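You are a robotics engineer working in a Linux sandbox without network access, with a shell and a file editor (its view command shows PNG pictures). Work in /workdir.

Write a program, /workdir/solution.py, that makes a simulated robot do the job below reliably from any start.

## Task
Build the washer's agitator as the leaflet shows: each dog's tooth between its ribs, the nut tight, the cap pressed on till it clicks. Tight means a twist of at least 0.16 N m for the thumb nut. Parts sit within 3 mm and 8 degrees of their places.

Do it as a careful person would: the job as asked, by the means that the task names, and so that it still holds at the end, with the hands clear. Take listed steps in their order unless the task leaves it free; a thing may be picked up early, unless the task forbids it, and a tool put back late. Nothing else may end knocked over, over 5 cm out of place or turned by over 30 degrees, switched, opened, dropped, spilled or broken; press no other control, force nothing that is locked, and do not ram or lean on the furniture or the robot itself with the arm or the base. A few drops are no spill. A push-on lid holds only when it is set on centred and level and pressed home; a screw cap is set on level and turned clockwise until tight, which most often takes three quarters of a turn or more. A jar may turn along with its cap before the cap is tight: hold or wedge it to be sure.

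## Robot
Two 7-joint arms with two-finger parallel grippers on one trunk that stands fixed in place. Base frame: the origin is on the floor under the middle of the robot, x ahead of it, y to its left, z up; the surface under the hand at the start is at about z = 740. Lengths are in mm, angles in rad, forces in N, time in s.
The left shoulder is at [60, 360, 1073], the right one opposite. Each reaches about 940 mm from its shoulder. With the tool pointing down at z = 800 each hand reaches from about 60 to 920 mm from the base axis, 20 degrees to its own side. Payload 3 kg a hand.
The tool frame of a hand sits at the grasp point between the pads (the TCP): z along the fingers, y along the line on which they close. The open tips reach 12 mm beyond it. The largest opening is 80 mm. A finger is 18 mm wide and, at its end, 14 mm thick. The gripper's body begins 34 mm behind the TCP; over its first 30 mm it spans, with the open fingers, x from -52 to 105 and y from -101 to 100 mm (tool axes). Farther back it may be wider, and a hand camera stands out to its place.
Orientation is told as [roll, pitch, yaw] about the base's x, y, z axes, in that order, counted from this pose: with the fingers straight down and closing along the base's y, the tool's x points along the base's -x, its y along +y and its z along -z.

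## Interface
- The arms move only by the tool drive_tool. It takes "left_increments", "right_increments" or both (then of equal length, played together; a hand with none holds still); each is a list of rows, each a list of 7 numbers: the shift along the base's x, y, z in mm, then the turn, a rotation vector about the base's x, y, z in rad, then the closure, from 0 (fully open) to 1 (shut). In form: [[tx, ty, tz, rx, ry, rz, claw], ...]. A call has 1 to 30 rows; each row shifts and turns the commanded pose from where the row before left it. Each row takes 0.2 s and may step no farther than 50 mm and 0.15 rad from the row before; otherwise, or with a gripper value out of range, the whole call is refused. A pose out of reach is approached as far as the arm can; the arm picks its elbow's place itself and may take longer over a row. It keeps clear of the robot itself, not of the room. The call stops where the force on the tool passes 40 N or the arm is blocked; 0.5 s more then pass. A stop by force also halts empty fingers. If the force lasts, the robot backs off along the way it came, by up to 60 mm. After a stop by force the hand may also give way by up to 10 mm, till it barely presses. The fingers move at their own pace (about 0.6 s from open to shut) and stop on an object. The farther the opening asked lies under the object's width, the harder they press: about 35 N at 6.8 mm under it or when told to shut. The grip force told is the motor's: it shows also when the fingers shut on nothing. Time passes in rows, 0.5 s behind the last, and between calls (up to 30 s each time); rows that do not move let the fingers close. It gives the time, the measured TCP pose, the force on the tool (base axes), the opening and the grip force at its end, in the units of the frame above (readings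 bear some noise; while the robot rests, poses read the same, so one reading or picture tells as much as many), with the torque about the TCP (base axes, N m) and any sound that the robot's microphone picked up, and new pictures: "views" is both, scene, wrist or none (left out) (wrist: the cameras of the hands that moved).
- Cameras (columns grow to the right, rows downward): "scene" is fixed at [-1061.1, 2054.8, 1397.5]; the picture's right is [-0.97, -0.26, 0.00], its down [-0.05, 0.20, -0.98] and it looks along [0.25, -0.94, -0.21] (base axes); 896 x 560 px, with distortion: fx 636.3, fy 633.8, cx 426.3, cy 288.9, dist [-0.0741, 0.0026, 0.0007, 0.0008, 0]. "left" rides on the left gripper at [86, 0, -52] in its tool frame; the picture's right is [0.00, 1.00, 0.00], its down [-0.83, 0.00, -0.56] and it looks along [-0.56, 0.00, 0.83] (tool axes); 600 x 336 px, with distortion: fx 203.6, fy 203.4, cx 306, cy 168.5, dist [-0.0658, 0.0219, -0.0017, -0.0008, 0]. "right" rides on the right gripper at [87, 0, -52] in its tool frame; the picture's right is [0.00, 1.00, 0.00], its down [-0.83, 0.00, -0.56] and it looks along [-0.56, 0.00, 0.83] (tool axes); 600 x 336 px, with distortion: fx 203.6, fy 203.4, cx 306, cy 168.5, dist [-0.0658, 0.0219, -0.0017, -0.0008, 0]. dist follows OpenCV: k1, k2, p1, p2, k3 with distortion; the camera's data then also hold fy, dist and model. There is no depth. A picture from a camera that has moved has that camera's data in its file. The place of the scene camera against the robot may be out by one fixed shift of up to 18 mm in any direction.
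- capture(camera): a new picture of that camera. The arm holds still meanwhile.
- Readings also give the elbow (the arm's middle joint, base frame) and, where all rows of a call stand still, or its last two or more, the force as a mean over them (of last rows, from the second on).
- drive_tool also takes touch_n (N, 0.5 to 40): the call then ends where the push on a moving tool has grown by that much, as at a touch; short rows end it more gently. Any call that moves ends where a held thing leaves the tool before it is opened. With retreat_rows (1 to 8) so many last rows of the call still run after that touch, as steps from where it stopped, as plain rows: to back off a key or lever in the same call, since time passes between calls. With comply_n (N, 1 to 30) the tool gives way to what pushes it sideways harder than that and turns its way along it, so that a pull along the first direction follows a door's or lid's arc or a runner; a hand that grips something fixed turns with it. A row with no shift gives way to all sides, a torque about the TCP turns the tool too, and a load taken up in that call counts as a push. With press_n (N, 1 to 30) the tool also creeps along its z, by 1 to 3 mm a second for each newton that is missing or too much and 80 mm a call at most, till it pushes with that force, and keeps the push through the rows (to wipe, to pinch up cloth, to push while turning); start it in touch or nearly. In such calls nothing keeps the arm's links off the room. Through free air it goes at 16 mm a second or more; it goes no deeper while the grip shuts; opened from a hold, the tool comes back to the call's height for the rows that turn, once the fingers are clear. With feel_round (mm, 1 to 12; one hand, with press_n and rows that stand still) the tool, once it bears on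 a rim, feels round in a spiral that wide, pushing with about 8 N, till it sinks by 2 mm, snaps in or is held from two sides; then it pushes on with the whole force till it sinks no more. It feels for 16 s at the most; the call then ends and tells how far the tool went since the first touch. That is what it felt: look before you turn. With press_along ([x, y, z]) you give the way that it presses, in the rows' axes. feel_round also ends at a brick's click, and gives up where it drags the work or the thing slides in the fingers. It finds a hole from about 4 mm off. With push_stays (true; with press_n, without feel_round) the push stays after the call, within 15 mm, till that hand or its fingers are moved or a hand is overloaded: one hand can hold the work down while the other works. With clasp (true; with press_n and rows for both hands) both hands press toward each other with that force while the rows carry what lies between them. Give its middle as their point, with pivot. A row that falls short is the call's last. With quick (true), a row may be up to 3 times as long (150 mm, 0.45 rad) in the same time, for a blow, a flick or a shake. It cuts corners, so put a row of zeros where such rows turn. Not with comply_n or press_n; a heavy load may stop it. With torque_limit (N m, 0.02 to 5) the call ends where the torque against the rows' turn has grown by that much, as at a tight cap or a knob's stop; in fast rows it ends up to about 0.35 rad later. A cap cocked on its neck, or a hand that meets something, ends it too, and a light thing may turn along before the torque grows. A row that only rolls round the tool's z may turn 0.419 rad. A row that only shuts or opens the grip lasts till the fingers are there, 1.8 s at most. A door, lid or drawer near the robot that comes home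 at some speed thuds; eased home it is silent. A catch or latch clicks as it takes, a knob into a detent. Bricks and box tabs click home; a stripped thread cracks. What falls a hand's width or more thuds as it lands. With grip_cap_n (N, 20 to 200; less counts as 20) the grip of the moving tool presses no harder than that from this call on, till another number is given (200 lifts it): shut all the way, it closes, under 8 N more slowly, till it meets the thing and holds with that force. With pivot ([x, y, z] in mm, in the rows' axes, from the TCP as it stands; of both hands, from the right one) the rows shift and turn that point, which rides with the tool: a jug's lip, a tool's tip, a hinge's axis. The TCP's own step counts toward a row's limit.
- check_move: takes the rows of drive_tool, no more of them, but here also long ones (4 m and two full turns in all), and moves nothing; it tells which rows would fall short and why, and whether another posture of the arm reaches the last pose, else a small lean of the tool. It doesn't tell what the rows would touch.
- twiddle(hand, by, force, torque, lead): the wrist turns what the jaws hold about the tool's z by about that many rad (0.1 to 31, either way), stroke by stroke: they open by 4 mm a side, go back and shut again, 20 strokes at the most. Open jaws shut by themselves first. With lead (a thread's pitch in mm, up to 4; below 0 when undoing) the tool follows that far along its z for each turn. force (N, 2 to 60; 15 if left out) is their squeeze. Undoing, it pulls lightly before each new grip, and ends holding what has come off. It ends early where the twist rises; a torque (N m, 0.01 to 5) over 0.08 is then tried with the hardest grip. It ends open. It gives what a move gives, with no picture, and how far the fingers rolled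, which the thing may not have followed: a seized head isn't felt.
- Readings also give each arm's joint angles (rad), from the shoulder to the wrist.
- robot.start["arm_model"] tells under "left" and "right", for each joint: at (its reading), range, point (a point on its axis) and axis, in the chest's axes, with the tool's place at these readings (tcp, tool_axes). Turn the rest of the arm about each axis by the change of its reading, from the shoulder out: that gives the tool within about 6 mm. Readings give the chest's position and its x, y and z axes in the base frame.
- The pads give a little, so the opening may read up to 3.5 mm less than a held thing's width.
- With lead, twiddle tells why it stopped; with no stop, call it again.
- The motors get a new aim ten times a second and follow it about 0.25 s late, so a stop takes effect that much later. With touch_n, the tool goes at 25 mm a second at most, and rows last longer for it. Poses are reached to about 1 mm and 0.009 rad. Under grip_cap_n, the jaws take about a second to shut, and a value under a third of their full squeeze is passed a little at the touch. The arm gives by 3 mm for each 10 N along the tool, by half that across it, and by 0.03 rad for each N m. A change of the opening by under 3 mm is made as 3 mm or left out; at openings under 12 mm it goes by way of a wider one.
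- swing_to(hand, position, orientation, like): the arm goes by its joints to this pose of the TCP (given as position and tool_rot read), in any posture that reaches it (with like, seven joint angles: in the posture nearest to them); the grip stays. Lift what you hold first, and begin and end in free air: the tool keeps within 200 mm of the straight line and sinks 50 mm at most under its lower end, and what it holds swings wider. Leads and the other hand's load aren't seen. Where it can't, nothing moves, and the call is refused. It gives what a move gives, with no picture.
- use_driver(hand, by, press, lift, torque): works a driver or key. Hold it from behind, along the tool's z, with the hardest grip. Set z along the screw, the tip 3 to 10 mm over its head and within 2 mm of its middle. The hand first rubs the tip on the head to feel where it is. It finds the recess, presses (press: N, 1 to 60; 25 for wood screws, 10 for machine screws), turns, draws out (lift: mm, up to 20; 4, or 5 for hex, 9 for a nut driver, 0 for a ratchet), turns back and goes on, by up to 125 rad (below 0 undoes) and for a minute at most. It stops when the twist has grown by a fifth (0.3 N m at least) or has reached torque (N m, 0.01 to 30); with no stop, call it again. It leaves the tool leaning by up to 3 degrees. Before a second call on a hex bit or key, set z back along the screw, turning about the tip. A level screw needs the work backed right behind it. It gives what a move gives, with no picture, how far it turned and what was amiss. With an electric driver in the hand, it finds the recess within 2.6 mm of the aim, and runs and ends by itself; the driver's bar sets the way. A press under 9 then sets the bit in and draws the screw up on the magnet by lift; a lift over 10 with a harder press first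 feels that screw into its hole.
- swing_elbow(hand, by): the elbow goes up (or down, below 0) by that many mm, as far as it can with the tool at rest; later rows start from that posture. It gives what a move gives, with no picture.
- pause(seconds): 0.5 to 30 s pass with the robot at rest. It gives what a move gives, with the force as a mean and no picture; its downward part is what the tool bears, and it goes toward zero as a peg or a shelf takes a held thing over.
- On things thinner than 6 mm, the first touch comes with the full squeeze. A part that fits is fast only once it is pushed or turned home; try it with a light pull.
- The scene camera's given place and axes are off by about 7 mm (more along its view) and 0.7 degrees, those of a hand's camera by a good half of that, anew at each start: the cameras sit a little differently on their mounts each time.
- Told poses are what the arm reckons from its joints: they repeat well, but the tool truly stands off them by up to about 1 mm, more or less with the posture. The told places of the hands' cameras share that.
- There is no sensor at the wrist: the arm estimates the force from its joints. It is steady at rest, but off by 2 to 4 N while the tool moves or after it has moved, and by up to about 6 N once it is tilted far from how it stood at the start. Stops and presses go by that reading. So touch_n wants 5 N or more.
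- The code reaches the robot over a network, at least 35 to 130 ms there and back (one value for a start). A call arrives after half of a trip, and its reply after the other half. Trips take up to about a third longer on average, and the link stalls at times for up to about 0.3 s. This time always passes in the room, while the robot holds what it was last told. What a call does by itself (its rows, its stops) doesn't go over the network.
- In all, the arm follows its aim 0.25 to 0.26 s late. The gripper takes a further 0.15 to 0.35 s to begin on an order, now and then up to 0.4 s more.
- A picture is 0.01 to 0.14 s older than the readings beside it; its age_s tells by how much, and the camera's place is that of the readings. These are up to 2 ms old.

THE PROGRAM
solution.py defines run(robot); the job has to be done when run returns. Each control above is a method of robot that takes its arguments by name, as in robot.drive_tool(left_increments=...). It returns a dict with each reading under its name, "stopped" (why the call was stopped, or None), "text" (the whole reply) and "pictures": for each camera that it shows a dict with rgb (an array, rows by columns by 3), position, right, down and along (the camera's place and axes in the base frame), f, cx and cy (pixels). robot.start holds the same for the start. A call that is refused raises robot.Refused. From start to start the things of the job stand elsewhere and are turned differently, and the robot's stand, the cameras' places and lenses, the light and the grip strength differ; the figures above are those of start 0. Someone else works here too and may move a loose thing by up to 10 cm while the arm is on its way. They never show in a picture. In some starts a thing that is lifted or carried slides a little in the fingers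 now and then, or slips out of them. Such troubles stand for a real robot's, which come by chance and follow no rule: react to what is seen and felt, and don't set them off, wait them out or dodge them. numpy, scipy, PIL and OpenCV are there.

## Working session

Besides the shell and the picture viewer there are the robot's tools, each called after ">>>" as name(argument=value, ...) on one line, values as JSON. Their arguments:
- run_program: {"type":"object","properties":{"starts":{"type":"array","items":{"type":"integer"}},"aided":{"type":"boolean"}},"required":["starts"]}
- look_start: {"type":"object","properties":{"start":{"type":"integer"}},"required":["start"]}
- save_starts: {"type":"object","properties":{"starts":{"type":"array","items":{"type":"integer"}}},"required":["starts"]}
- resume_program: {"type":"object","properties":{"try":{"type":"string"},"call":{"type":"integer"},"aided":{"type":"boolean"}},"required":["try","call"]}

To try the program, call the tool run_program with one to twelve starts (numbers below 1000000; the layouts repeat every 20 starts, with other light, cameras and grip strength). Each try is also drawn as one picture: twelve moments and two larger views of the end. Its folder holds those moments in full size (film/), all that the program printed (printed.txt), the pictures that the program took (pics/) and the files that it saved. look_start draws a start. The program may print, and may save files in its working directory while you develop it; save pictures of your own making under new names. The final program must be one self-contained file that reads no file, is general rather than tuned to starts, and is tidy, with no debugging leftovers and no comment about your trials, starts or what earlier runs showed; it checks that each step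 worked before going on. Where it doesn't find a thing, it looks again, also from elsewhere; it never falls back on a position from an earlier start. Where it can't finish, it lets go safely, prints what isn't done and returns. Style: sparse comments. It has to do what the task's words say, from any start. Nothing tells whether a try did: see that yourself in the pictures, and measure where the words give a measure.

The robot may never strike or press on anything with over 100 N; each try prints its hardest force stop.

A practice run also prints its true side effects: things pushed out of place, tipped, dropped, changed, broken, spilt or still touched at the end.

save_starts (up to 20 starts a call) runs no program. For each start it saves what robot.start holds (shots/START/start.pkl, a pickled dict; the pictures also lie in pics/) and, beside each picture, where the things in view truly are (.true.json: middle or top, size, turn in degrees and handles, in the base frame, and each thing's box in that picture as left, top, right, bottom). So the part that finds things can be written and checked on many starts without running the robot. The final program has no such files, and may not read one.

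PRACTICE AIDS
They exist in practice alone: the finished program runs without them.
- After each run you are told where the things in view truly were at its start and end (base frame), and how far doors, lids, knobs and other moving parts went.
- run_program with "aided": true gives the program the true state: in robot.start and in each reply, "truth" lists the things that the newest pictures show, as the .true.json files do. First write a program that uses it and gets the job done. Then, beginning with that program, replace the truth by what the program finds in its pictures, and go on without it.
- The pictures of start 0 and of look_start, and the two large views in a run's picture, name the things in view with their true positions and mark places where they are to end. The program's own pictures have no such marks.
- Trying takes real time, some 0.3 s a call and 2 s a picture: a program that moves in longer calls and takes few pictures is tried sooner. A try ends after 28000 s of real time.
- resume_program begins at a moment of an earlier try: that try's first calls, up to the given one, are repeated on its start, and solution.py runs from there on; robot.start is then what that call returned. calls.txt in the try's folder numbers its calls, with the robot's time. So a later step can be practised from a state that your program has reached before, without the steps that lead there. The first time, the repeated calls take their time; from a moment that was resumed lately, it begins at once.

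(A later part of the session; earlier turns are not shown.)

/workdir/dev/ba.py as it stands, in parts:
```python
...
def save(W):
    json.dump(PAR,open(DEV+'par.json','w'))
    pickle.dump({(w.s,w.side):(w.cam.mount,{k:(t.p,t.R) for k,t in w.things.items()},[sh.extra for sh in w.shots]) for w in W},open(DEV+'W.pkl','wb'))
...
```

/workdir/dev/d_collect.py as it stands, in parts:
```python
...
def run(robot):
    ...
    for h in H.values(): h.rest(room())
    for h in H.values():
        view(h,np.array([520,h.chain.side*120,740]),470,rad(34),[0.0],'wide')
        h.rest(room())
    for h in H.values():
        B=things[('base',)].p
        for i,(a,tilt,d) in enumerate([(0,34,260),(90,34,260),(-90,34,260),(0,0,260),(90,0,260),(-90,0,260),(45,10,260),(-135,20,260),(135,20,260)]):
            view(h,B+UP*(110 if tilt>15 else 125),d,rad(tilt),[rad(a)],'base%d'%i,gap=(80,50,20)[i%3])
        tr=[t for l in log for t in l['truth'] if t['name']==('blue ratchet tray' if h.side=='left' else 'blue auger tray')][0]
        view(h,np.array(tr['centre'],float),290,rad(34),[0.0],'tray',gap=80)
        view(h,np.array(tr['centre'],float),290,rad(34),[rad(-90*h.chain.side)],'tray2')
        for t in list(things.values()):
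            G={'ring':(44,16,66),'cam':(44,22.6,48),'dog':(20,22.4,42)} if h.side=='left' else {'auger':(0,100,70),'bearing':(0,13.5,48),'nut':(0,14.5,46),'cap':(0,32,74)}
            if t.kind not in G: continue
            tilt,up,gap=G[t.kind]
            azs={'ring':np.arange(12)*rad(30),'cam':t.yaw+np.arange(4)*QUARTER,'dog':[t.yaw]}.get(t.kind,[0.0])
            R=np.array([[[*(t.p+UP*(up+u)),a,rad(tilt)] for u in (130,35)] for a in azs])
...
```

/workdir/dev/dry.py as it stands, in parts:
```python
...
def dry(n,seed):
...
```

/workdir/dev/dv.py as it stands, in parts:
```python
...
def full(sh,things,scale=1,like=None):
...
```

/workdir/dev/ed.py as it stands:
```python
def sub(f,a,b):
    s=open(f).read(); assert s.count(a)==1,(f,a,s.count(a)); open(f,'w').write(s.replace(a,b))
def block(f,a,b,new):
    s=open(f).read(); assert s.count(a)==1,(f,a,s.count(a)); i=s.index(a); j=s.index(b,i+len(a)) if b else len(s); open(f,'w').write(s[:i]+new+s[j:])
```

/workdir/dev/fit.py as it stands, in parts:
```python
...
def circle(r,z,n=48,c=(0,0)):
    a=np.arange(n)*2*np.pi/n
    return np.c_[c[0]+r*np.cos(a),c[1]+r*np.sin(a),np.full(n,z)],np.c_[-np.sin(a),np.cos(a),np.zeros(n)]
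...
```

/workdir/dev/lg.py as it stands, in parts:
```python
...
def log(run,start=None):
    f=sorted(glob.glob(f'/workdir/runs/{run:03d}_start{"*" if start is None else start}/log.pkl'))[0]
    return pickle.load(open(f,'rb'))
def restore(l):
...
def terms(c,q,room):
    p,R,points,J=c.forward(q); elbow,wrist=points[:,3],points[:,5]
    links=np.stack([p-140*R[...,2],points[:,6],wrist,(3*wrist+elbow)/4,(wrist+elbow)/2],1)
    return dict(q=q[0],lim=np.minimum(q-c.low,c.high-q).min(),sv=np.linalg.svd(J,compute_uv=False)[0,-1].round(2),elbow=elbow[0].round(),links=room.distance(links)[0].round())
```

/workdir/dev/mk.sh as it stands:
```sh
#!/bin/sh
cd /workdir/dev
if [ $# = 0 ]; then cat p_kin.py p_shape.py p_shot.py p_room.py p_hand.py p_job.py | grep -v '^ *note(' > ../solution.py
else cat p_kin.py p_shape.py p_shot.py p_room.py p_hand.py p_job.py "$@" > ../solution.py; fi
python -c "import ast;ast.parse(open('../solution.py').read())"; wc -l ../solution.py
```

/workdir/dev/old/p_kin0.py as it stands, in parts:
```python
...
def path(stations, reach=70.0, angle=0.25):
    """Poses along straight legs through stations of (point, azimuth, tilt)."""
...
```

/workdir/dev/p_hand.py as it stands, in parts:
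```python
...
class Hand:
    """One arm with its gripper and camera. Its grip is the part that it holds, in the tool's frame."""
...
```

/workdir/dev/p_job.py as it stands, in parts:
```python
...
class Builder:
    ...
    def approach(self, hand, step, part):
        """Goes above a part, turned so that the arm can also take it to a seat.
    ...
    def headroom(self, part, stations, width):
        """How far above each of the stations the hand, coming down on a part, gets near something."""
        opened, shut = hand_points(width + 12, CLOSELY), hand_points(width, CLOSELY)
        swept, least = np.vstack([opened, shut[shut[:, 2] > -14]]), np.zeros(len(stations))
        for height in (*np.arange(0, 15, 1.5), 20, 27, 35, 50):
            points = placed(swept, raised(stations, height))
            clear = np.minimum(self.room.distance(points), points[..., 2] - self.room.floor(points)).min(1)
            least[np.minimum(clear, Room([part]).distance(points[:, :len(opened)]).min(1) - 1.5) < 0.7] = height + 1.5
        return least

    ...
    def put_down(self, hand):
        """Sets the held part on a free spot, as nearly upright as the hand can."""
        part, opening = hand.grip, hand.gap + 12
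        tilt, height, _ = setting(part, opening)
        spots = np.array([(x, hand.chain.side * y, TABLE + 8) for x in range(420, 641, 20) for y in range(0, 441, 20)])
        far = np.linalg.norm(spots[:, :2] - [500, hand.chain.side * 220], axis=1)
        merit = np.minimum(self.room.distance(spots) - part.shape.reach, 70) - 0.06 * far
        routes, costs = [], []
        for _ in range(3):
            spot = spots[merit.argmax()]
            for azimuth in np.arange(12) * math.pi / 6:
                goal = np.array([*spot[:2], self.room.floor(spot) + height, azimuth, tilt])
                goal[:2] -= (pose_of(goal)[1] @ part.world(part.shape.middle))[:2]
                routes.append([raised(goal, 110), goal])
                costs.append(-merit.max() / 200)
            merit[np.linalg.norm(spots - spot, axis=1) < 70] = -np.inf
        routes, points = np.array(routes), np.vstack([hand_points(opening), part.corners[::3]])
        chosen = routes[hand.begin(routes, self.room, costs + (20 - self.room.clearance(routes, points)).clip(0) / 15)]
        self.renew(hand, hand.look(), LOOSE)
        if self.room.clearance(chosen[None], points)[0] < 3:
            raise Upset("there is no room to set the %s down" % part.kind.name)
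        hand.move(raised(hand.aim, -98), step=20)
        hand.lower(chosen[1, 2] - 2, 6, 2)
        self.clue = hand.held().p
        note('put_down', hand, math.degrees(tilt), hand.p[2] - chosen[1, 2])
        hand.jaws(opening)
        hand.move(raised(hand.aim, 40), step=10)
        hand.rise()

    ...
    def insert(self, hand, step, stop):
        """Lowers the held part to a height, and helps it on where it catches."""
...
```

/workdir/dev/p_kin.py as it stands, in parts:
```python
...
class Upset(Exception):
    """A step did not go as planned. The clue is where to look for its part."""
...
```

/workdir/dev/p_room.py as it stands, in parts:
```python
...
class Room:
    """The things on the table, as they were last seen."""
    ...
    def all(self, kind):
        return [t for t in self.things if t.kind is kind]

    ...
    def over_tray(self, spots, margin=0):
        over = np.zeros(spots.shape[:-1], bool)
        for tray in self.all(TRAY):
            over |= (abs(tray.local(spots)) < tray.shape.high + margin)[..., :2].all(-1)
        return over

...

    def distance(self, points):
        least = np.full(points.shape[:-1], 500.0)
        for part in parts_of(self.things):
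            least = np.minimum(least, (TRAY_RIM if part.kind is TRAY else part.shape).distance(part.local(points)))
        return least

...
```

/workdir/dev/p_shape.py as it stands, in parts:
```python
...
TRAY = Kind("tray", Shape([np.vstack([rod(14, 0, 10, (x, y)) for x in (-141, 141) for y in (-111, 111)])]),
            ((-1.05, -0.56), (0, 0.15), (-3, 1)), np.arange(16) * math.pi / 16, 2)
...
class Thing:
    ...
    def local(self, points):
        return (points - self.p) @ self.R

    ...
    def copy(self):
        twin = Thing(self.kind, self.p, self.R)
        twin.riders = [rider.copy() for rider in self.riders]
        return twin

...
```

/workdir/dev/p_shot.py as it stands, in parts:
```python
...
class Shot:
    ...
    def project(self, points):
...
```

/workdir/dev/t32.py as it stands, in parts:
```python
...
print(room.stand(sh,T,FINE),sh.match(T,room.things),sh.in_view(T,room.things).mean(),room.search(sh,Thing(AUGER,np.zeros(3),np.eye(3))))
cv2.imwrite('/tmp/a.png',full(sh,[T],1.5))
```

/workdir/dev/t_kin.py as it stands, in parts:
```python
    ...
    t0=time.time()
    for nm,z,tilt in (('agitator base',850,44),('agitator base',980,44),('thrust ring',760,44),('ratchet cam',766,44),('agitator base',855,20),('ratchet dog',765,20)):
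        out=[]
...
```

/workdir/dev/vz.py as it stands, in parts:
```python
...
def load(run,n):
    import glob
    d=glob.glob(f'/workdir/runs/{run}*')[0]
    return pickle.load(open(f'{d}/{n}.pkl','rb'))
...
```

```bash
cd /workdir; for s in 1 2 3 18; do echo == $s; grep -E "DROP|UPSET|examine|rescue|put_down|False$|no view|grasps" runs/033_start$s/notes.txt | grep -v inhand | cut -c1-200; done; grep -n -B8 -A3 "did not get through" runs/033_start2/notes.txt | cut -c1-330
```

```text
== 1
211 #32 DROP dog [500.4, -65.5, 872.4]
214 #32 UPSET the dog has slipped out of the fingers
242 #37 check dog err[ 11.6  40.6  -2.5 -79.3] cam err[ 0.3 -0.2  0.1  0.5] [ 0.1  0.1 -2.6] 11.28 0.50 0.34 [False, False, False, False] False
242 #37 check dog err[ 41.1 -11.5  -1.8  87.4] cam err[ 0.4 -0.2  0.2  0.7] [-0.2  0.1 -1.9] -2.29 0.76 0.31 [False, None, False, False] False
256 #39 UPSET the dog has been moved
387 #55 DROP auger [524.3, -49.1, 1049.0]
390 #55 UPSET the auger has slipped out of the fingers
== 2
185 #25 DROP dog [536.4, 54.0, 984.7]
190 #25 UPSET the dog has slipped out of the fingers
217 #30 check dog err[  34.  -278.7   87.6  179.3] cam err[ 0.2 -0.1  0.3 -0.8] [ 0.2 -0.1 -2.7] -10.90 0.64 0.36 [False, False, False, False] False
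217 #30 check dog TILT90 mid[-253.5  138.3   96.1] cam err[ 0.2 -0.2  0.2 -0.6] [ 0.  -0.  -2.1] -7.66 0.44 0.44 [False, False, False, False] False
217 #30 check dog TILT90 mid[-209.3  133.2   95.5] cam err[ 0.2 -0.1  0.2 -0.8] [ 0.  -0.1 -2.7] -7.09 0.39 0.41 [False, False, False, False] False
217 #30 check dog TILT90 mid[-204.1  177.3   94.7] cam err[ 0.2 -0.2  0.3 -0.8] [ 0.1  0.1 -3.6] -9.67 0.50 0.41 [False, False, False, False] False
264 #37 examine [745.3 -80.7 746.1] dog TILT90 mid[0.1 1.1 2.2] [-0.3  1.  -0. ]
264 #37 grasps 8
276 #37 rescue [746.1 -79.9 753.2] [40.6 -8. ] 17.50 1.22 1.22
298 #38 put_down r[ 642.2 -440.1  756.4] az30 g17.8 0.00 1.33
339 #45 examine [ 641.2 -441.9  746.1] dog TILT90 mid[ 1.  -0.4  1.9] [-0.3 -1.   0. ]
339 #45 grasps 40
355 #45 rescue [ 644.  -445.6  755.9] [-60.  48.] 24.20 0.39 0.38
368 #45 UPSET the right hand did not get through: stopped in row 9 (right hand): the force on the tool passed its limit at 40 N (the readings are from after the stop); the commanded pose is now the me
369 #45 UPSET the right hand did not get through: stopped in row 2 (right hand): the force on the tool passed its limit at 40 N (the readings are from after the stop); the commanded pose is now the me
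374 #45 UPSET the dog has slipped out of the fingers
406 #50 check dog TILT90 mid[-161.5   -8.9   96.1] cam err[ 0.3 -0.2  0.7 -0.6] [ 0.1  0.1 -2.5] -16.51 0.60 0.33 [False, False, False, False] False
406 #50 check dog TILT90 mid[-166.3  -54.1   96.1] cam err[ 0.3 -0.2  0.7 -0.6] [ 0.3  0.  -2.5] -10.07 0.80 0.42 [False, False, False, False] False
406 #50 check dog TILT90 mid[-122.1  -59.    96.4] cam err[ 0.3 -0.2  0.6 -0.5] [ 0.  -0.2 -2.2] -8.29 0.54 0.41 [False, False, False, False] False
406 #50 check dog TILT90 mid[-117.   -14.9   95.4] cam err[ 0.3 -0.2  0.7 -0.7] [-0.1  0.2 -3.3] -10.52 0.67 0.40 [False, False, False, False] False
452 #57 examine [657.8 112.  746.1] dog TILT90 mid[ 0.4 -0.3  0.7] [-0.2  1.  -0. ]
452 #57 grasps 27
465 #57 rescue [661.1 113.2 754.7] [-124.3  -16. ] 24.20 0.47 0.47
486 #58 put_down l[556.  432.4 761.3] az-120 g23.5 52.00 0.82
534 #65 examine [557.4 433.  752.4] dog err[ 0.9  0.1  0.8 -0.6] [-0.  0.  1.]
588 #73 DROP dog [494.6, 58.0, 984.1]
594 #73 UPSET the dog has slipped out of the fingers
623 #78 check dog err[ 14.3  23.9  -2.8 -86.1] cam err[ 0.6  0.3  0.4 -0.7] [ 0.1  0.2 -3.2] 8.60 0.95 0.39 [False, False, False, False] False
623 #78 check dog err[  0.8 -16.2  -2.4 -12.2] cam err[ 0.6  0.3  0.4 -0.6] [ 0.1 -0.1 -2.8] -7.55 0.08 0.45 [False, False, False, False] False
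623 #78 check dog err[14.8 40.4 -2.2 67.8] cam err[ 0.6  0.3  0.5 -0.7] [-0.1 -0.  -2.7] -19.50 0.56 0.43 [False, False, False, False] False
667 #85 examine [493.2  76.  842.8] dog err[ 0.5  0.1  0.1 -2.1] [-0. -0.  1.]
667 #85 grasps 7
677 #85 rescue [490.9  72.6 849.1] [-151.1   56. ] 24.20 0.16 0.16
702 #86 put_down l[523.3 402.6 761.4] az30 g24.2 52.00 0.01
748 #93 examine [523.1 400.8 752.4] dog err[ 1.2 -0.1  1.  -0.1] [-0. -0.  1.]
901 #114 DROP auger [515.9, 76.9, 1061.6]
904 #114 UPSET the auger has slipped out of the fingers
== 3
227 #31 UPSET the grip on the dog is not right
277 #39 examine [513.4 258.8 752.4] dog err[-1.3  1.1  1.1  0.1] [-0. -0.  1.]
277 #39 grasps 31
286 #39 rescue [509.7 259.  756. ] [-178.9    0. ] 12.50 0.07 0.07
307 #40 put_down l[633.5 319.5 757.5] az-180 g12.7 0.00 0.36
358 #47 examine [639.  320.4 752.4] dog err[-0.8  1.2  1.  -1.1] [-0. -0.  1.]
412 #55 DROP dog [572.0, 8.6, 984.1]
418 #55 UPSET the dog has slipped out of the fingers
450 #60 check dog err[-21.   38.5  -1.   79.2] cam err[-0.2  0.8  0.2  0.1] [ 0.2 -0.1 -1.3] -9.99 0.71 0.33 [False, False, None, False] False
450 #60 check dog err[-21.3  37.4  -0.8 -93.4] cam err[-0.2  0.8  0.3  0.3] [ 0.4 -0.  -1.1] -3.65 1.25 0.30 [False, False, False, None] False
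494 #67 examine [491.9  92.8 746.1] dog TILT90 mid[-0.4  0.4  0.8] [-0.2 -1.  -0. ]
494 #67 grasps 32
505 #67 rescue [486.6  91.3 754.8] [-179.1   48. ] 24.20 0.37 0.37
529 #68 put_down l[416.4 107.9 757.8] az-60 g23.5 -32.00 0.51
575 #75 examine [417.1 100.8 750.3] dog err[-0.6  0.9  1.  -0.3] [-0. -0.  1.]
685 #90 DROP auger [601.1, 7.1, 1046.7]
688 #90 UPSET the auger has slipped out of the fingers
== 18
179 #26 DROP dog [480.6, -41.7, 870.8]
183 #26 UPSET the dog has slipped out of the fingers
211 #31 check dog err[-31.2  52.3  -1.6 176.4] cam err[ 0.   0.9  0.5 -0.7] [-0.  -0.1 -2.1] -8.91 0.21 0.34 [False, False, False, False] False
211 #31 check dog err[-41.3  10.8  -3.3 -94.7] cam err[ 0.   0.9  0.5 -0.7] [ 0.1 -0.1 -3.8] -9.93 0.39 0.44 [False, False, False, False] False
211 #31 check dog err[10.  42.1 -2.9 74.6] cam err[ 0.1  0.8  0.7 -0.9] [ 0.2  0.1 -3.6] -20.57 0.74 0.35 [False, False, False, False] False
355 #52 DROP auger [460.7, -19.8, 1048.4]
358 #52 UPSET the auger has slipped out of the fingers
24-298 #38 put_down r[ 642.2 -440.1  756.4] az30 g17.8 0.00 1.33
25-317 #41 hunt [ 640.3 -451.2  740. ] tray[500. 429.] tray[ 516. -236.] base[518.  77.] cap[ 452. -311.] nut[ 414. -240.] bear[ 431. -169.] dog[470. 382.] leaf[737. 128.] auge[ 576. -228.] dog[400. 386.] dog[405. 461.]
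26-339 #45 examine [ 641.2 -441.9  746.1] dog TILT90 mid[ 1.  -0.4  1.9] [-0.3 -1.   0. ]
27-339 #45 grasps 40
28-355 #45 rescue [ 644.  -445.6  755.9] [-60.  48.] 24.20 0.39 0.38
29-358 #45 TEXT ['the right wrist leant on something, up to 5 N']
30-363 #45 down r[ 644.  -446.1  755.3] az-60 g35.5 -0.56
31-368 #45 TEXT ['the right wrist leant on something, up to 11 N', 'stopped in row 9 (right hand): the force on the tool passed its limit at 40 N (the readings are from after the stop); the commanded pose is now the measured one']
32:368 #45 UPSET the right hand did not get through: stopped in row 9 (right hand): the force on the tool passed its limit at 40 N (the readings are from after the stop); the commanded pose is now the measured one
33-369 #45 TEXT ['the right wrist leant on something, up to 7 N', 'stopped in row 2 (right hand): the force on the tool passed its limit at 40 N (the readings are from after the stop); the commanded pose is now the measured one']
34:369 #45 UPSET the right hand did not get through: stopped in row 2 (right hand): the force on the tool passed its limit at 40 N (the readings are from after the stop); the commanded pose is now the measured one
35-374 #45 UPSET the dog has slipped out of the fingers
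36-375 #45 TEXT ['heard: thud']
37-406 #50 check dog TILT90 mid[-161.5   -8.9   96.1] cam err[ 0.3 -0.2  0.7 -0.6] [ 0.1  0.1 -2.5] -16.51 0.60 0.33 [False, False, False, False] False
```

```bash
cd /workdir; awk '$0 ~ /./' runs/033_start2/calls.txt | grep -n "" | sed -n 150,200p | cut -c1-250; ls runs/033_start2/film
```

```text
150:150 277.9 s drive_tool
151:151 278.9 s drive_tool
152:152 279.9 s drive_tool
153:153 281.7 s drive_tool
154:154 283.3 s drive_tool
155:155 284.4 s drive_tool
156:156 285.8 s drive_tool
157:157 288.6 s drive_tool
158:158 289.5 s check_move
159:159 292.7 s drive_tool
160:160 293.5 s drive_tool
161:161 295.7 s drive_tool
162:162 297.8 s drive_tool
163:163 299.0 s drive_tool
164:164 300.7 s drive_tool
165:165 303.1 s drive_tool
166:166 303.4 s check_move
167:167 305.3 s drive_tool
168:168 306.1 s drive_tool
169:169 306.5 s check_move
170:170 309.7 s drive_tool
171:171 310.6 s drive_tool
172:172 310.9 s check_move
173:173 316.3 s drive_tool
174:174 317.1 s drive_tool
175:175 318.5 s check_move
176:176 322.4 s drive_tool
177:177 323.2 s drive_tool
178:178 323.6 s check_move
179:179 326.8 s drive_tool
180:180 327.6 s drive_tool
181:181 328.0 s check_move
182:182 333.4 s drive_tool
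183:183 334.3 s drive_tool
184:184 334.7 s check_move
185:185 338.0 s drive_tool
186:186 338.8 s drive_tool
187:187 347.3 s check_move
188:188 353.9 s drive_tool
189:189 355.2 s drive_tool
190:190 356.8 s drive_tool
191:191 357.9 s drive_tool
192:192 358.9 s drive_tool
193:193 360.0 s drive_tool
194:194 361.8 s drive_tool
195:195 363.2 s drive_tool
196:196 364.2 s drive_tool
197:197 365.5 s drive_tool
198:198 367.7 s drive_tool
199:199 368.7 s drive_tool
200:200 370.1 s drive_tool
00_0s.png
01_51s.png
02_102s.png
03_130s.png
04_194s.png
05_289s.png
06_413s.png
07_571s.png
08_794s.png
09_927s.png
10_1099s.png
11_1241s.png
```

View /workdir/runs/033_start2/film.png

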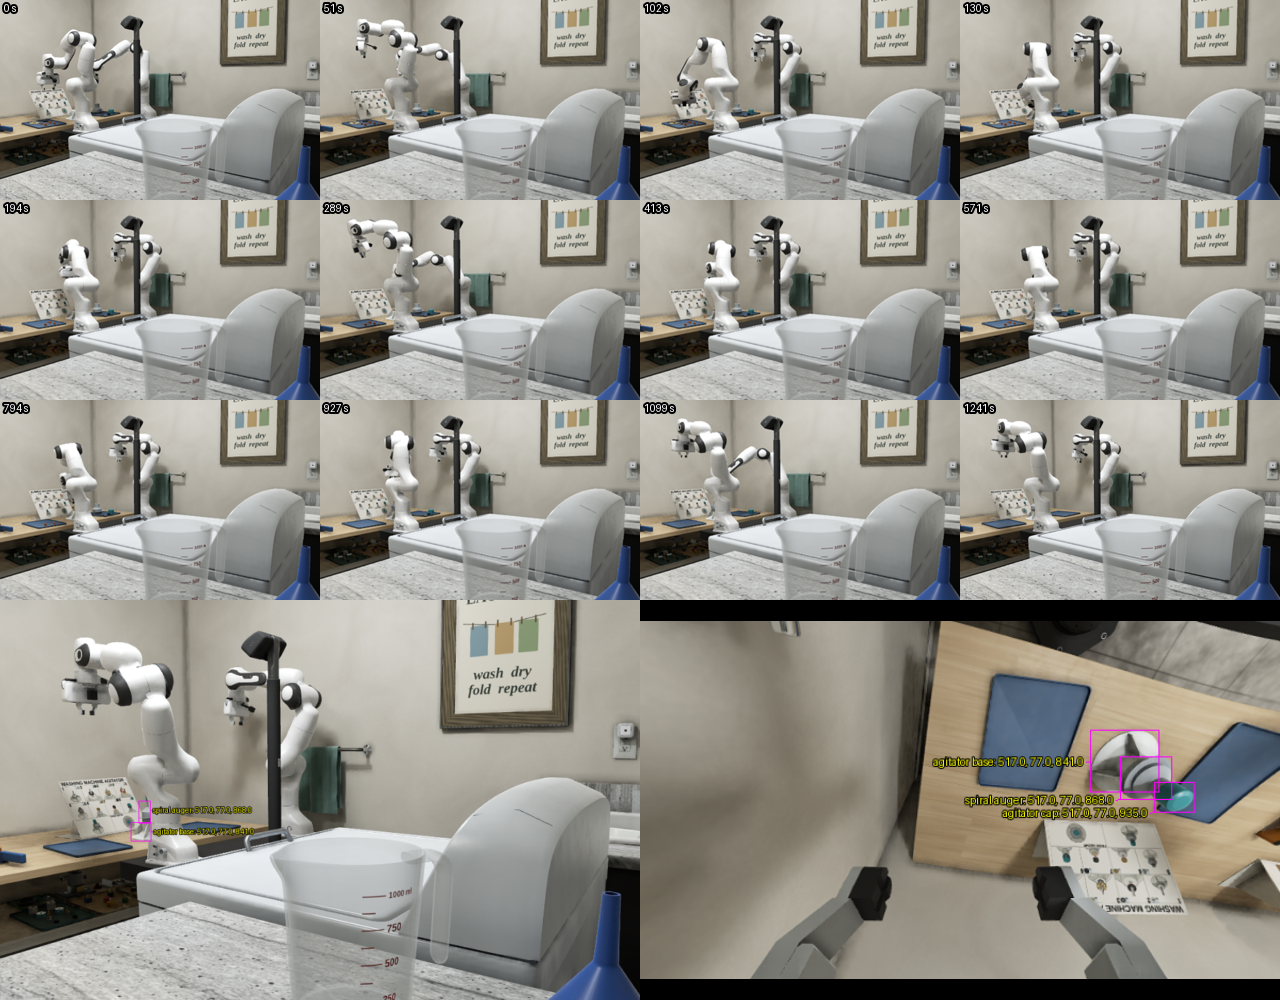

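```bash
cd /workdir/dev; export OMP_NUM_THREADS=1 OPENBLAS_NUM_THREADS=1; cat > /tmp/v.py <<'E'
import sys; sys.path.insert(0,'/workdir/dev')
from lg import *
from PIL import Image
ims=[]
for run,st in ((33,2),(33,1),(33,3),(33,18),(32,9),(32,7)):
    L=log(run,st); i=[k for k,l in enumerate(L) if l['side']=='right'][0]
    l=L[i]; l['mount']=L[i+7]['mount'] if L[i+7]['side']=='right' else [m for m in L if m['side']=='right'][-1]['mount']
    sh,_,_=restore(l); im=np.ascontiguousarray(l['rgb']).copy()
    for y,c in ((-500,(0,255,0)),(-600,(255,0,0)),(-700,(0,0,255)),(-800,(255,255,0))):
        for u in sh.project(np.array([(x,y,740.) for x in range(300,1001,50)])): cv2.circle(im,tuple(map(int,u)),2,c,-1)
    cv2.putText(im,str(st),(5,20),0,0.7,(255,255,255),2); ims.append(im)
Image.fromarray(np.vstack([np.hstack(ims[i:i+2]) for i in (0,2,4)])).save('/tmp/a.png')
E
python /tmp/v.py
```

```text
(no output)
```

View /tmp/a.png

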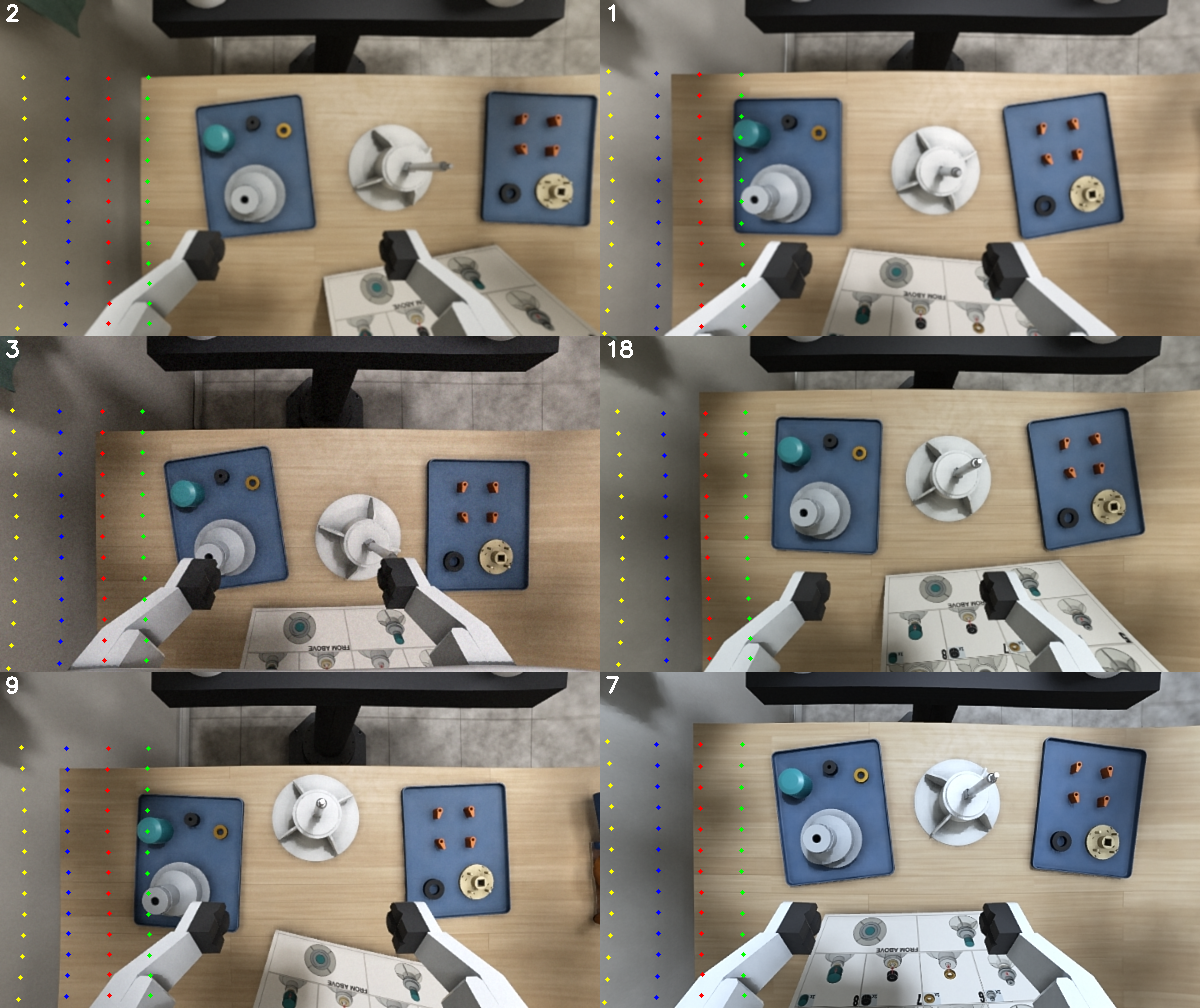

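```bash
cd /workdir/dev; export OMP_NUM_THREADS=1 OPENBLAS_NUM_THREADS=1; cat > /tmp/v.py <<'E'
import sys; sys.path.insert(0,'/workdir/dev')
from lg import *
from PIL import Image
ims=[]
for run,st in ((32,9),(33,1),(32,10),(32,6)):
    L=log(run,st); i=0
    l=L[i]; l['mount']=[m for m in L if m['side']=='left'][-1]['mount']
    sh,_,_=restore(l); im=np.ascontiguousarray(l['rgb']).copy()
    for y,c in ((500,(0,255,0)),(600,(255,0,0)),(700,(0,0,255))):
        for u in sh.project(np.array([(x,y,740.) for x in range(300,1001,50)])): cv2.circle(im,tuple(map(int,u)),2,c,-1)
    cv2.putText(im,str(st),(5,20),0,0.7,(255,255,255),2); ims.append(im)
Image.fromarray(np.vstack([np.hstack(ims[i:i+2]) for i in (0,2)])).save('/tmp/a.png')
import json
ys=[]
for f in sorted(glob.glob('/workdir/runs/*/log.pkl'))[::-1]:
    s=int(f.split('start')[1].split('/')[0])%20
    if s in [y[0] for y in ys]: continue
    T={t['name']:t['centre'] for l in pickle.load(open(f,'rb'))[:1] for t in l['truth']}
    ys.append((s,T.get('agitator base'),T.get('blue ratchet tray'),T.get('blue auger tray')))
    if len(ys)==20: break
for y in sorted(ys): print(y)
E
python /tmp/v.py
```

```text
(0, [448.0, 19.0, 841.0], [508.0, 323.0, 746.0], None)
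(1, [524.0, -48.0, 841.0], [512.0, 250.0, 746.0], None)
(2, [517.0, 76.0, 841.0], None, None)
(3, [601.0, 6.0, 841.0], [576.0, 293.0, 746.0], None)
(4, [585.0, -54.0, 841.0], [550.0, 216.0, 746.0], None)
(5, [494.0, -22.0, 841.0], [510.0, 303.0, 746.0], None)
(6, [602.0, 46.0, 841.0], [543.0, 365.0, 746.0], None)
(7, [435.0, 4.0, 841.0], [447.0, 319.0, 746.0], None)
(8, [483.0, 38.0, 841.0], [492.0, 319.0, 746.0], None)
(9, [470.0, -101.0, 841.0], [547.0, 229.0, 746.0], None)
(10, [407.0, -18.0, 841.0], [476.0, 312.0, 746.0], None)
(11, [585.0, 84.0, 841.0], None, None)
(12, [462.0, -67.0, 841.0], [450.0, 229.0, 746.0], None)
(13, [449.0, -56.0, 841.0], [440.0, 248.0, 746.0], None)
(14, [469.0, -60.0, 841.0], [546.0, 255.0, 746.0], None)
(15, [383.0, -115.0, 841.0], [458.0, 183.0, 746.0], None)
(16, [388.0, 42.0, 841.0], None, None)
(17, [542.0, -21.0, 841.0], [563.0, 261.0, 746.0], None)
(18, [460.0, -20.0, 841.0], [459.0, 313.0, 746.0], None)
(19, [449.0, -34.0, 841.0], [508.0, 318.0, 746.0], None)
```

View /tmp/a.png

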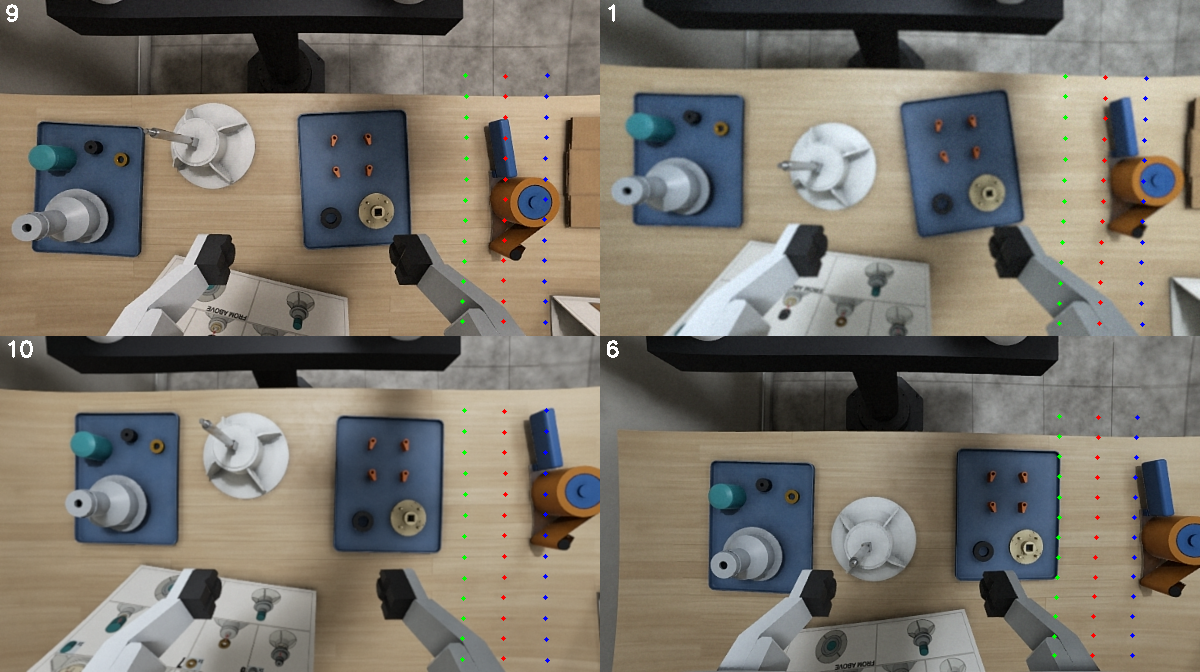

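```bash
cd /workdir/dev; cat > /tmp/p3.py <<'E'
import sys; sys.path.insert(0,'/workdir/dev')
from ed import *
f='p_room.py'
sub(f,'''    def distance(self, points):
        least = np.full(points.shape[:-1], 500.0)
''','''    def distance(self, points):
        """How far points are from the things, and from the wall that stands some way past the right-hand tray."""
        wall = min([-240] + [tray.p[1] for tray in self.all(TRAY)]) - 400
        least = np.minimum(points[..., 1] - wall, 500)
''')
f='p_job.py'
sub(f,'''            least[np.minimum(clear, Room([part]).distance(points[:, :len(opened)]).min(1) - 1.5) < 0.7] = height + 1.5
''','''            spare = part.shape.distance(part.local(points[:, :len(opened)])).min(1)
            least[(clear < 0.7) | (spare < 2.2)] = height + 1.5
''')
sub(f,'''        far = np.linalg.norm(spots[:, :2] - [500, hand.chain.side * 220], axis=1)
''','''        far = np.linalg.norm(spots[:, :2] - [500, hand.chain.side * 220], axis=1) + 900 * ~self.room.over_tray(spots, 65)
''')
E
python /tmp/p3.py; awk 'length>120 && !/note/' p_job.py p_room.py; cat dry.py
```

```text
        far = np.linalg.norm(spots[:, :2] - [500, hand.chain.side * 220], axis=1) + 900 * ~self.room.over_tray(spots, 65)
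from lg import *
import json,time,sys
class Sim:
    Refused=KeyError
    def __init__(s):
        s.c={k:Chain(AM[k],np.array([0,0,1073.])) for k in('left','right')}; s.q={k:s.c[k].at[None].copy() for k in s.c}; s.cmd={k:[a[0] for a in s.c[k].forward(s.q[k])[:2]] for k in s.c}
        s.start={'arm_model':AM,'chest position':[0,0,1073.],**s.reply()}; s.t=0
    def reply(s,text=''):
        r={'text':text,'stopped':None}
        for k in s.c:
            p,R=[a[0] for a in s.c[k].forward(s.q[k])[:2]]
            r.update({k+'_position':p,k+'_tool_rot':Rotation.from_matrix(R@DOWNWARD).as_euler('xyz'),k+'_finger_gap':40,k+'_joint angles':s.q[k][0]})
        return r
    def play(s,k,rows):
        q=s.q[k]; p,R=s.cmd[k]; ok=True
        for r in rows:
            n=int(max(np.linalg.norm(r[:3])/60,np.linalg.norm(r[3:6])/.3))+1
            for i in range(n):
                p=p+np.array(r[:3])/n; R=turn(np.array(r[3:6])/n)@R; q,g=s.c[k].inverse(q,p[None],R[None],4); ok&=g[0]
        return q,[p,R],ok
    def drive_tool(s,**kw):
        k='left' if 'left_increments' in kw else 'right'; rows=kw[k+'_increments']; s.t+=.2*len(rows)+.5
        s.q[k],s.cmd[k],ok=s.play(k,rows); return s.reply('' if ok else 'out of reach')
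    def check_move(s,**kw):
        k='left' if 'left_increments' in kw else 'right'; return {'text':'' if s.play(k,kw[k+'_increments'])[2] else 'fall short'}
    def swing_to(s,hand,position,like,orientation):
        s.q[hand]=np.array([like]); s.cmd[hand]=[a[0] for a in s.c[hand].forward(s.q[hand])[:2]]; s.t+=6; return s.reply()
def layout(n,rng):
    T={}
    for cam in('scene','left','right'):
        J=json.load(open(f'/workdir/shots/{n}/pics/000_{cam}.true.json'))
        for t in J if isinstance(J,list) else J['things']: T[t['name'],tuple(t['centre'])]=t
    things=[tthing(t) for t in T.values() if t['name'].split()[-1] in KN]
    for t in things:
        if t.kind in(BASE,CAM,DOG): t.put(t.p,spin(rng.uniform(0,7)))
    return Room(things)
EV=[]
_sw=Hand.swing
def swing(s,*a): EV.append('SWING-held' if s.grip else 'sw'); _sw(s,*a)
Hand.swing=swing
def note(*a): EV.append(a[0])
def dry(n,seed):
    rng=np.random.default_rng(seed); sim=Sim(); b=Builder(sim); b.room=layout(n,rng); EV.clear(); t0=time.time()
    for step in STEPS[:2]+[STEPS[2]]*4+STEPS[3:]:
        if not b.room.all(step.kind) or step.kind is DOG and not [p for p in b.base.parts if p.kind is CAM]: continue
        part=b.room.all(step.kind)[0]; EV.append('|'+step.kind.name[-3:])
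        try:
            h=b.call(part.p[1]); R=b.approach(h,step,part); h.closure=1-step.opening/80; part.put(part.p,R); h.settle(carrying(step.grip,part.p,R)); b.room=b.room.without(part); h.closure=1; h.hold(part)
            D,cr=b.descents(step,h.grip); k=h.begin(D,b.room,cr); seat=b.seats(step)[k]; h.settle(D[k,1]); h.settle(D[k,2]); EV.append('%.0f'%math.degrees(wrap(h.aim[3]))) if step.kind is DOG else 0
            e=h.chain.ease(h.joints[None],b.room)[0]
            if e<0.1: EV.append('e%.2f'%e)
            h.jaws(step.opening); part_of(b.base,step.host).riders.append(seated(step,b.base,(seat[0],np.eye(3) if step.kind is CAM else seat[1]))); h.rise()
        except Upset as u:
            EV.append('UPSET '+str(u)+str(part.p[:2].round())); b.room=b.room.without(part); h.jaws(40); h.aim=h.station
            if step.kind is not DOG: break
    if any(k in ' '.join(EV) for k in('UPSET','held','e0','only')): print(n,seed,b.base.p[:2],'%.0fs cpu%.0f'%(sim.t,time.time()-t0),' '.join(EV),flush=True)
if __name__=='__main__':
    for n in range(int(sys.argv[1]),20,2): dry(n,int(sys.argv[2])*100+n)
```

```bash
cd /workdir/dev; export OMP_NUM_THREADS=1 OPENBLAS_NUM_THREADS=1; python - <<'E'
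from ed import *
f='p_job.py'
sub(f,''' + 900 * ~self.room.over_tray(spots, 65)
        merit = np.minimum(self.room.distance(spots) - part.shape.reach, 70) - 0.06 * far
''','''
        merit = np.minimum(self.room.distance(spots) - part.shape.reach, 70) - 0.06 * far
        merit += 50 * self.room.over_tray(spots, 65)
''')
E
(python dry.py 0 7 & python dry.py 1 7; wait) 2>&1 | cut -c1-250
```

```text
4 704 [585. -55.] 148s cpu14 |ing |cam |dog -162 |dog -72 |dog 18 |dog sw SWING-held 108 |ger |ing |nut |cap
13 713 [449. -56.] 144s cpu12 |ing |cam |dog -80 |dog 10 |dog sw -170 |dog SWING-held 100 |ger |nut |cap
Traceback (most recent call last):
  File "/workdir/dev/dry.py", line 58, in <module>
    for n in range(int(sys.argv[1]),20,2): dry(n,int(sys.argv[2])*100+n)
                                           ~~~^^^^^^^^^^^^^^^^^^^^^^^^^^
  File "/workdir/dev/dry.py", line 48, in dry
    h=b.call(part.p[1]); R=b.approach(h,step,part); h.closure=1-step.opening/80; part.put(part.p,R); h.settle(carrying(step.grip,part.p,R)); b.room=b.room.without(part); h.closure=1; h.hold(part)
                                                                                 ~~~~~~~~^^^^^^^^^^
  File "<string>", line 349, in put
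ValueError: matmul: Input operand 0 does not have enough dimensions (has 0, gufunc core with signature (n?,k),(k,m?)->(n?,m?) requires 1)
```

```bash
cd /workdir/dev; export OMP_NUM_THREADS=1 OPENBLAS_NUM_THREADS=1; python - <<'E'
from ed import *
sub('dry.py',"R=b.approach(h,step,part); h.closure","R=b.approach(h,step,part)\n            if R is None: raise Upset('NONE %s'%[(t.kind.name[:4],t.p[:2].round()) for t in b.room.things])\n            h.closure")
E
(python dry.py 14 7 & python dry.py 15 7; wait) 2>&1 | cut -c1-750
```

```text
16 716 [388.  42.] 105s cpu12 |ing |cam |dog UPSET NONE [('base', array([388.,  42.])), ('dog', array([350., 381.])), ('dog', array([345., 307.])), ('dog', array([420., 377.])), ('dog', array([415., 302.])), ('auge', array([ 518., -298.])), ('bear', array([ 397., -202.])), ('thum', array([ 361., -264.])), ('cap', array([ 378., -344.])), ('tray', array([443., 346.])), ('tray', array([ 458., -288.])), ('leaf', array([673.,   1.]))][350. 381.] |dog UPSET NONE [('base', array([388.,  42.])), ('dog', array([345., 307.])), ('dog', array([420., 377.])), ('dog', array([415., 302.])), ('auge', array([ 518., -298.])), ('bear', array([ 397., -202.])), ('thum', array([ 361., -264.])), ('cap', array([ 378., -344.])), ('tray', array([443., 346.])), ('tra
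```

```bash
cd /workdir/dev; export OMP_NUM_THREADS=1 OPENBLAS_NUM_THREADS=1; cat > /tmp/d.py <<'E'
import sys; sys.path.insert(0,'/workdir/dev')
import dry
from dry import *
_b=Hand.begin
def begin(s,routes,room,costs=0.0):
    try: return _b(s,routes,room,costs)
    except NoWay as e:
        print('NoWay',e,s.side,len(routes),s.aim,s.joints.round(2)); 
        if len(routes): print(np.array(routes)[0].round(2)); print(terms(s.chain,s.joints[None],room))
        raise
Hand.begin=begin
dry(16,716)
E
python /tmp/d.py 2>&1 | cut -c1-400 | head -30
```

```text
NoWay the left arm finds no way left 7 [388.931  44.32  984.      1.187   0.768] [ 0.26 -0.15  0.29  2.55  1.08  0.94  0.97]
[[353.1  375.84 896.4   -2.96   0.35]
 [353.1  375.84 766.4   -2.96   0.35]
 [353.1  375.84 984.4   -2.96   0.35]
 [411.42  58.47 984.4   -5.88   0.35]
 [411.42  58.47 984.4   -5.88   0.35]
 [411.42  58.47 856.4   -5.88   0.35]]
{'q': array([ 0.258, -0.146,  0.291,  2.547,  1.083,  0.943,  0.967]), 'lim': np.float64(0.48960531990750855), 'sv': np.float64(0.47), 'elbow': array([  85.,  329., 1397.]), 'links': array([142., 113., 225., 287., 365.])}
NoWay the left arm finds no way left 1 [388.931  44.32  984.      1.187   0.768] [ 0.26 -0.15  0.29  2.55  1.08  0.94  0.97]
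[[353.1  375.84 896.4   -2.96   0.35]
 [353.1  375.84 766.4   -2.96   0.35]
 [353.1  375.84 984.4   -2.96   0.35]]
{'q': array([ 0.258, -0.146,  0.291,  2.547,  1.083,  0.943,  0.967]), 'lim': np.float64(0.48960531990750855), 'sv': np.float64(0.47), 'elbow': array([  85.,  329., 1397.]), 'links': array([142., 113., 225., 287., 365.])}
NoWay the left arm finds no way left 7 [388.931  44.32  984.      1.187   0.768] [ 0.26 -0.15  0.29  2.55  1.08  0.94  0.97]
[[345.47 300.63 896.4    2.84   0.35]
 [345.47 300.63 766.4    2.84   0.35]
 [345.47 300.63 984.4    2.84   0.35]
 [411.42  58.47 984.4    0.4    0.35]
 [411.42  58.47 984.4    0.4    0.35]
 [411.42  58.47 856.4    0.4    0.35]]
{'q': array([ 0.258, -0.146,  0.291,  2.547,  1.083,  0.943,  0.967]), 'lim': np.float64(0.48960531990750766), 'sv': np.float64(0.47), 'elbow': array([  85.,  329., 1397.]), 'links': array([142., 113., 225., 287., 365.])}
NoWay the left arm finds no way left 1 [388.931  44.32  984.      1.187   0.768] [ 0.26 -0.15  0.29  2.55  1.08  0.94  0.97]
[[345.47 300.63 896.4    2.84   0.35]
 [345.47 300.63 766.4    2.84   0.35]
 [345.47 300.63 984.4    2.84   0.35]]
{'q': array([ 0.258, -0.146,  0.291,  2.547,  1.083,  0.943,  0.967]), 'lim': np.float64(0.48960531990750766), 'sv': np.float64(0.47), 'elbow': array([  85.,  329., 1397.]), 'links': array([142., 113., 225., 287., 365.])}
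16 716 [388.  42.] 105s cpu14 |ing |cam |dog UPSET NONE [('base', array([388.,  42.])), ('dog', array([350., 381.])), ('dog', array([345., 307.])), ('dog', array([420., 377.])), ('dog', array([415., 302.])), ('auge', array([ 518., -298.])), ('bear', array([ 397., -202.])), ('thum', array([ 361., -264.])), ('cap', array([ 378., -344.])), ('tray', array([443., 346.])), ('tray', array([ 458., -288.])
```

```bash
cd /workdir/dev; sed -i 's/^SEED, FUSE = .*/SEED, FUSE = 7, (3, 12)/; s/^CHANCE = .*/CHANCE = dict(nut=0.7, bearing=0.7, cap=0.7)/' d_drop.py; ./mk.sh d_wrap.py d_drop.py
```

```text
1602 ../solution.py
```

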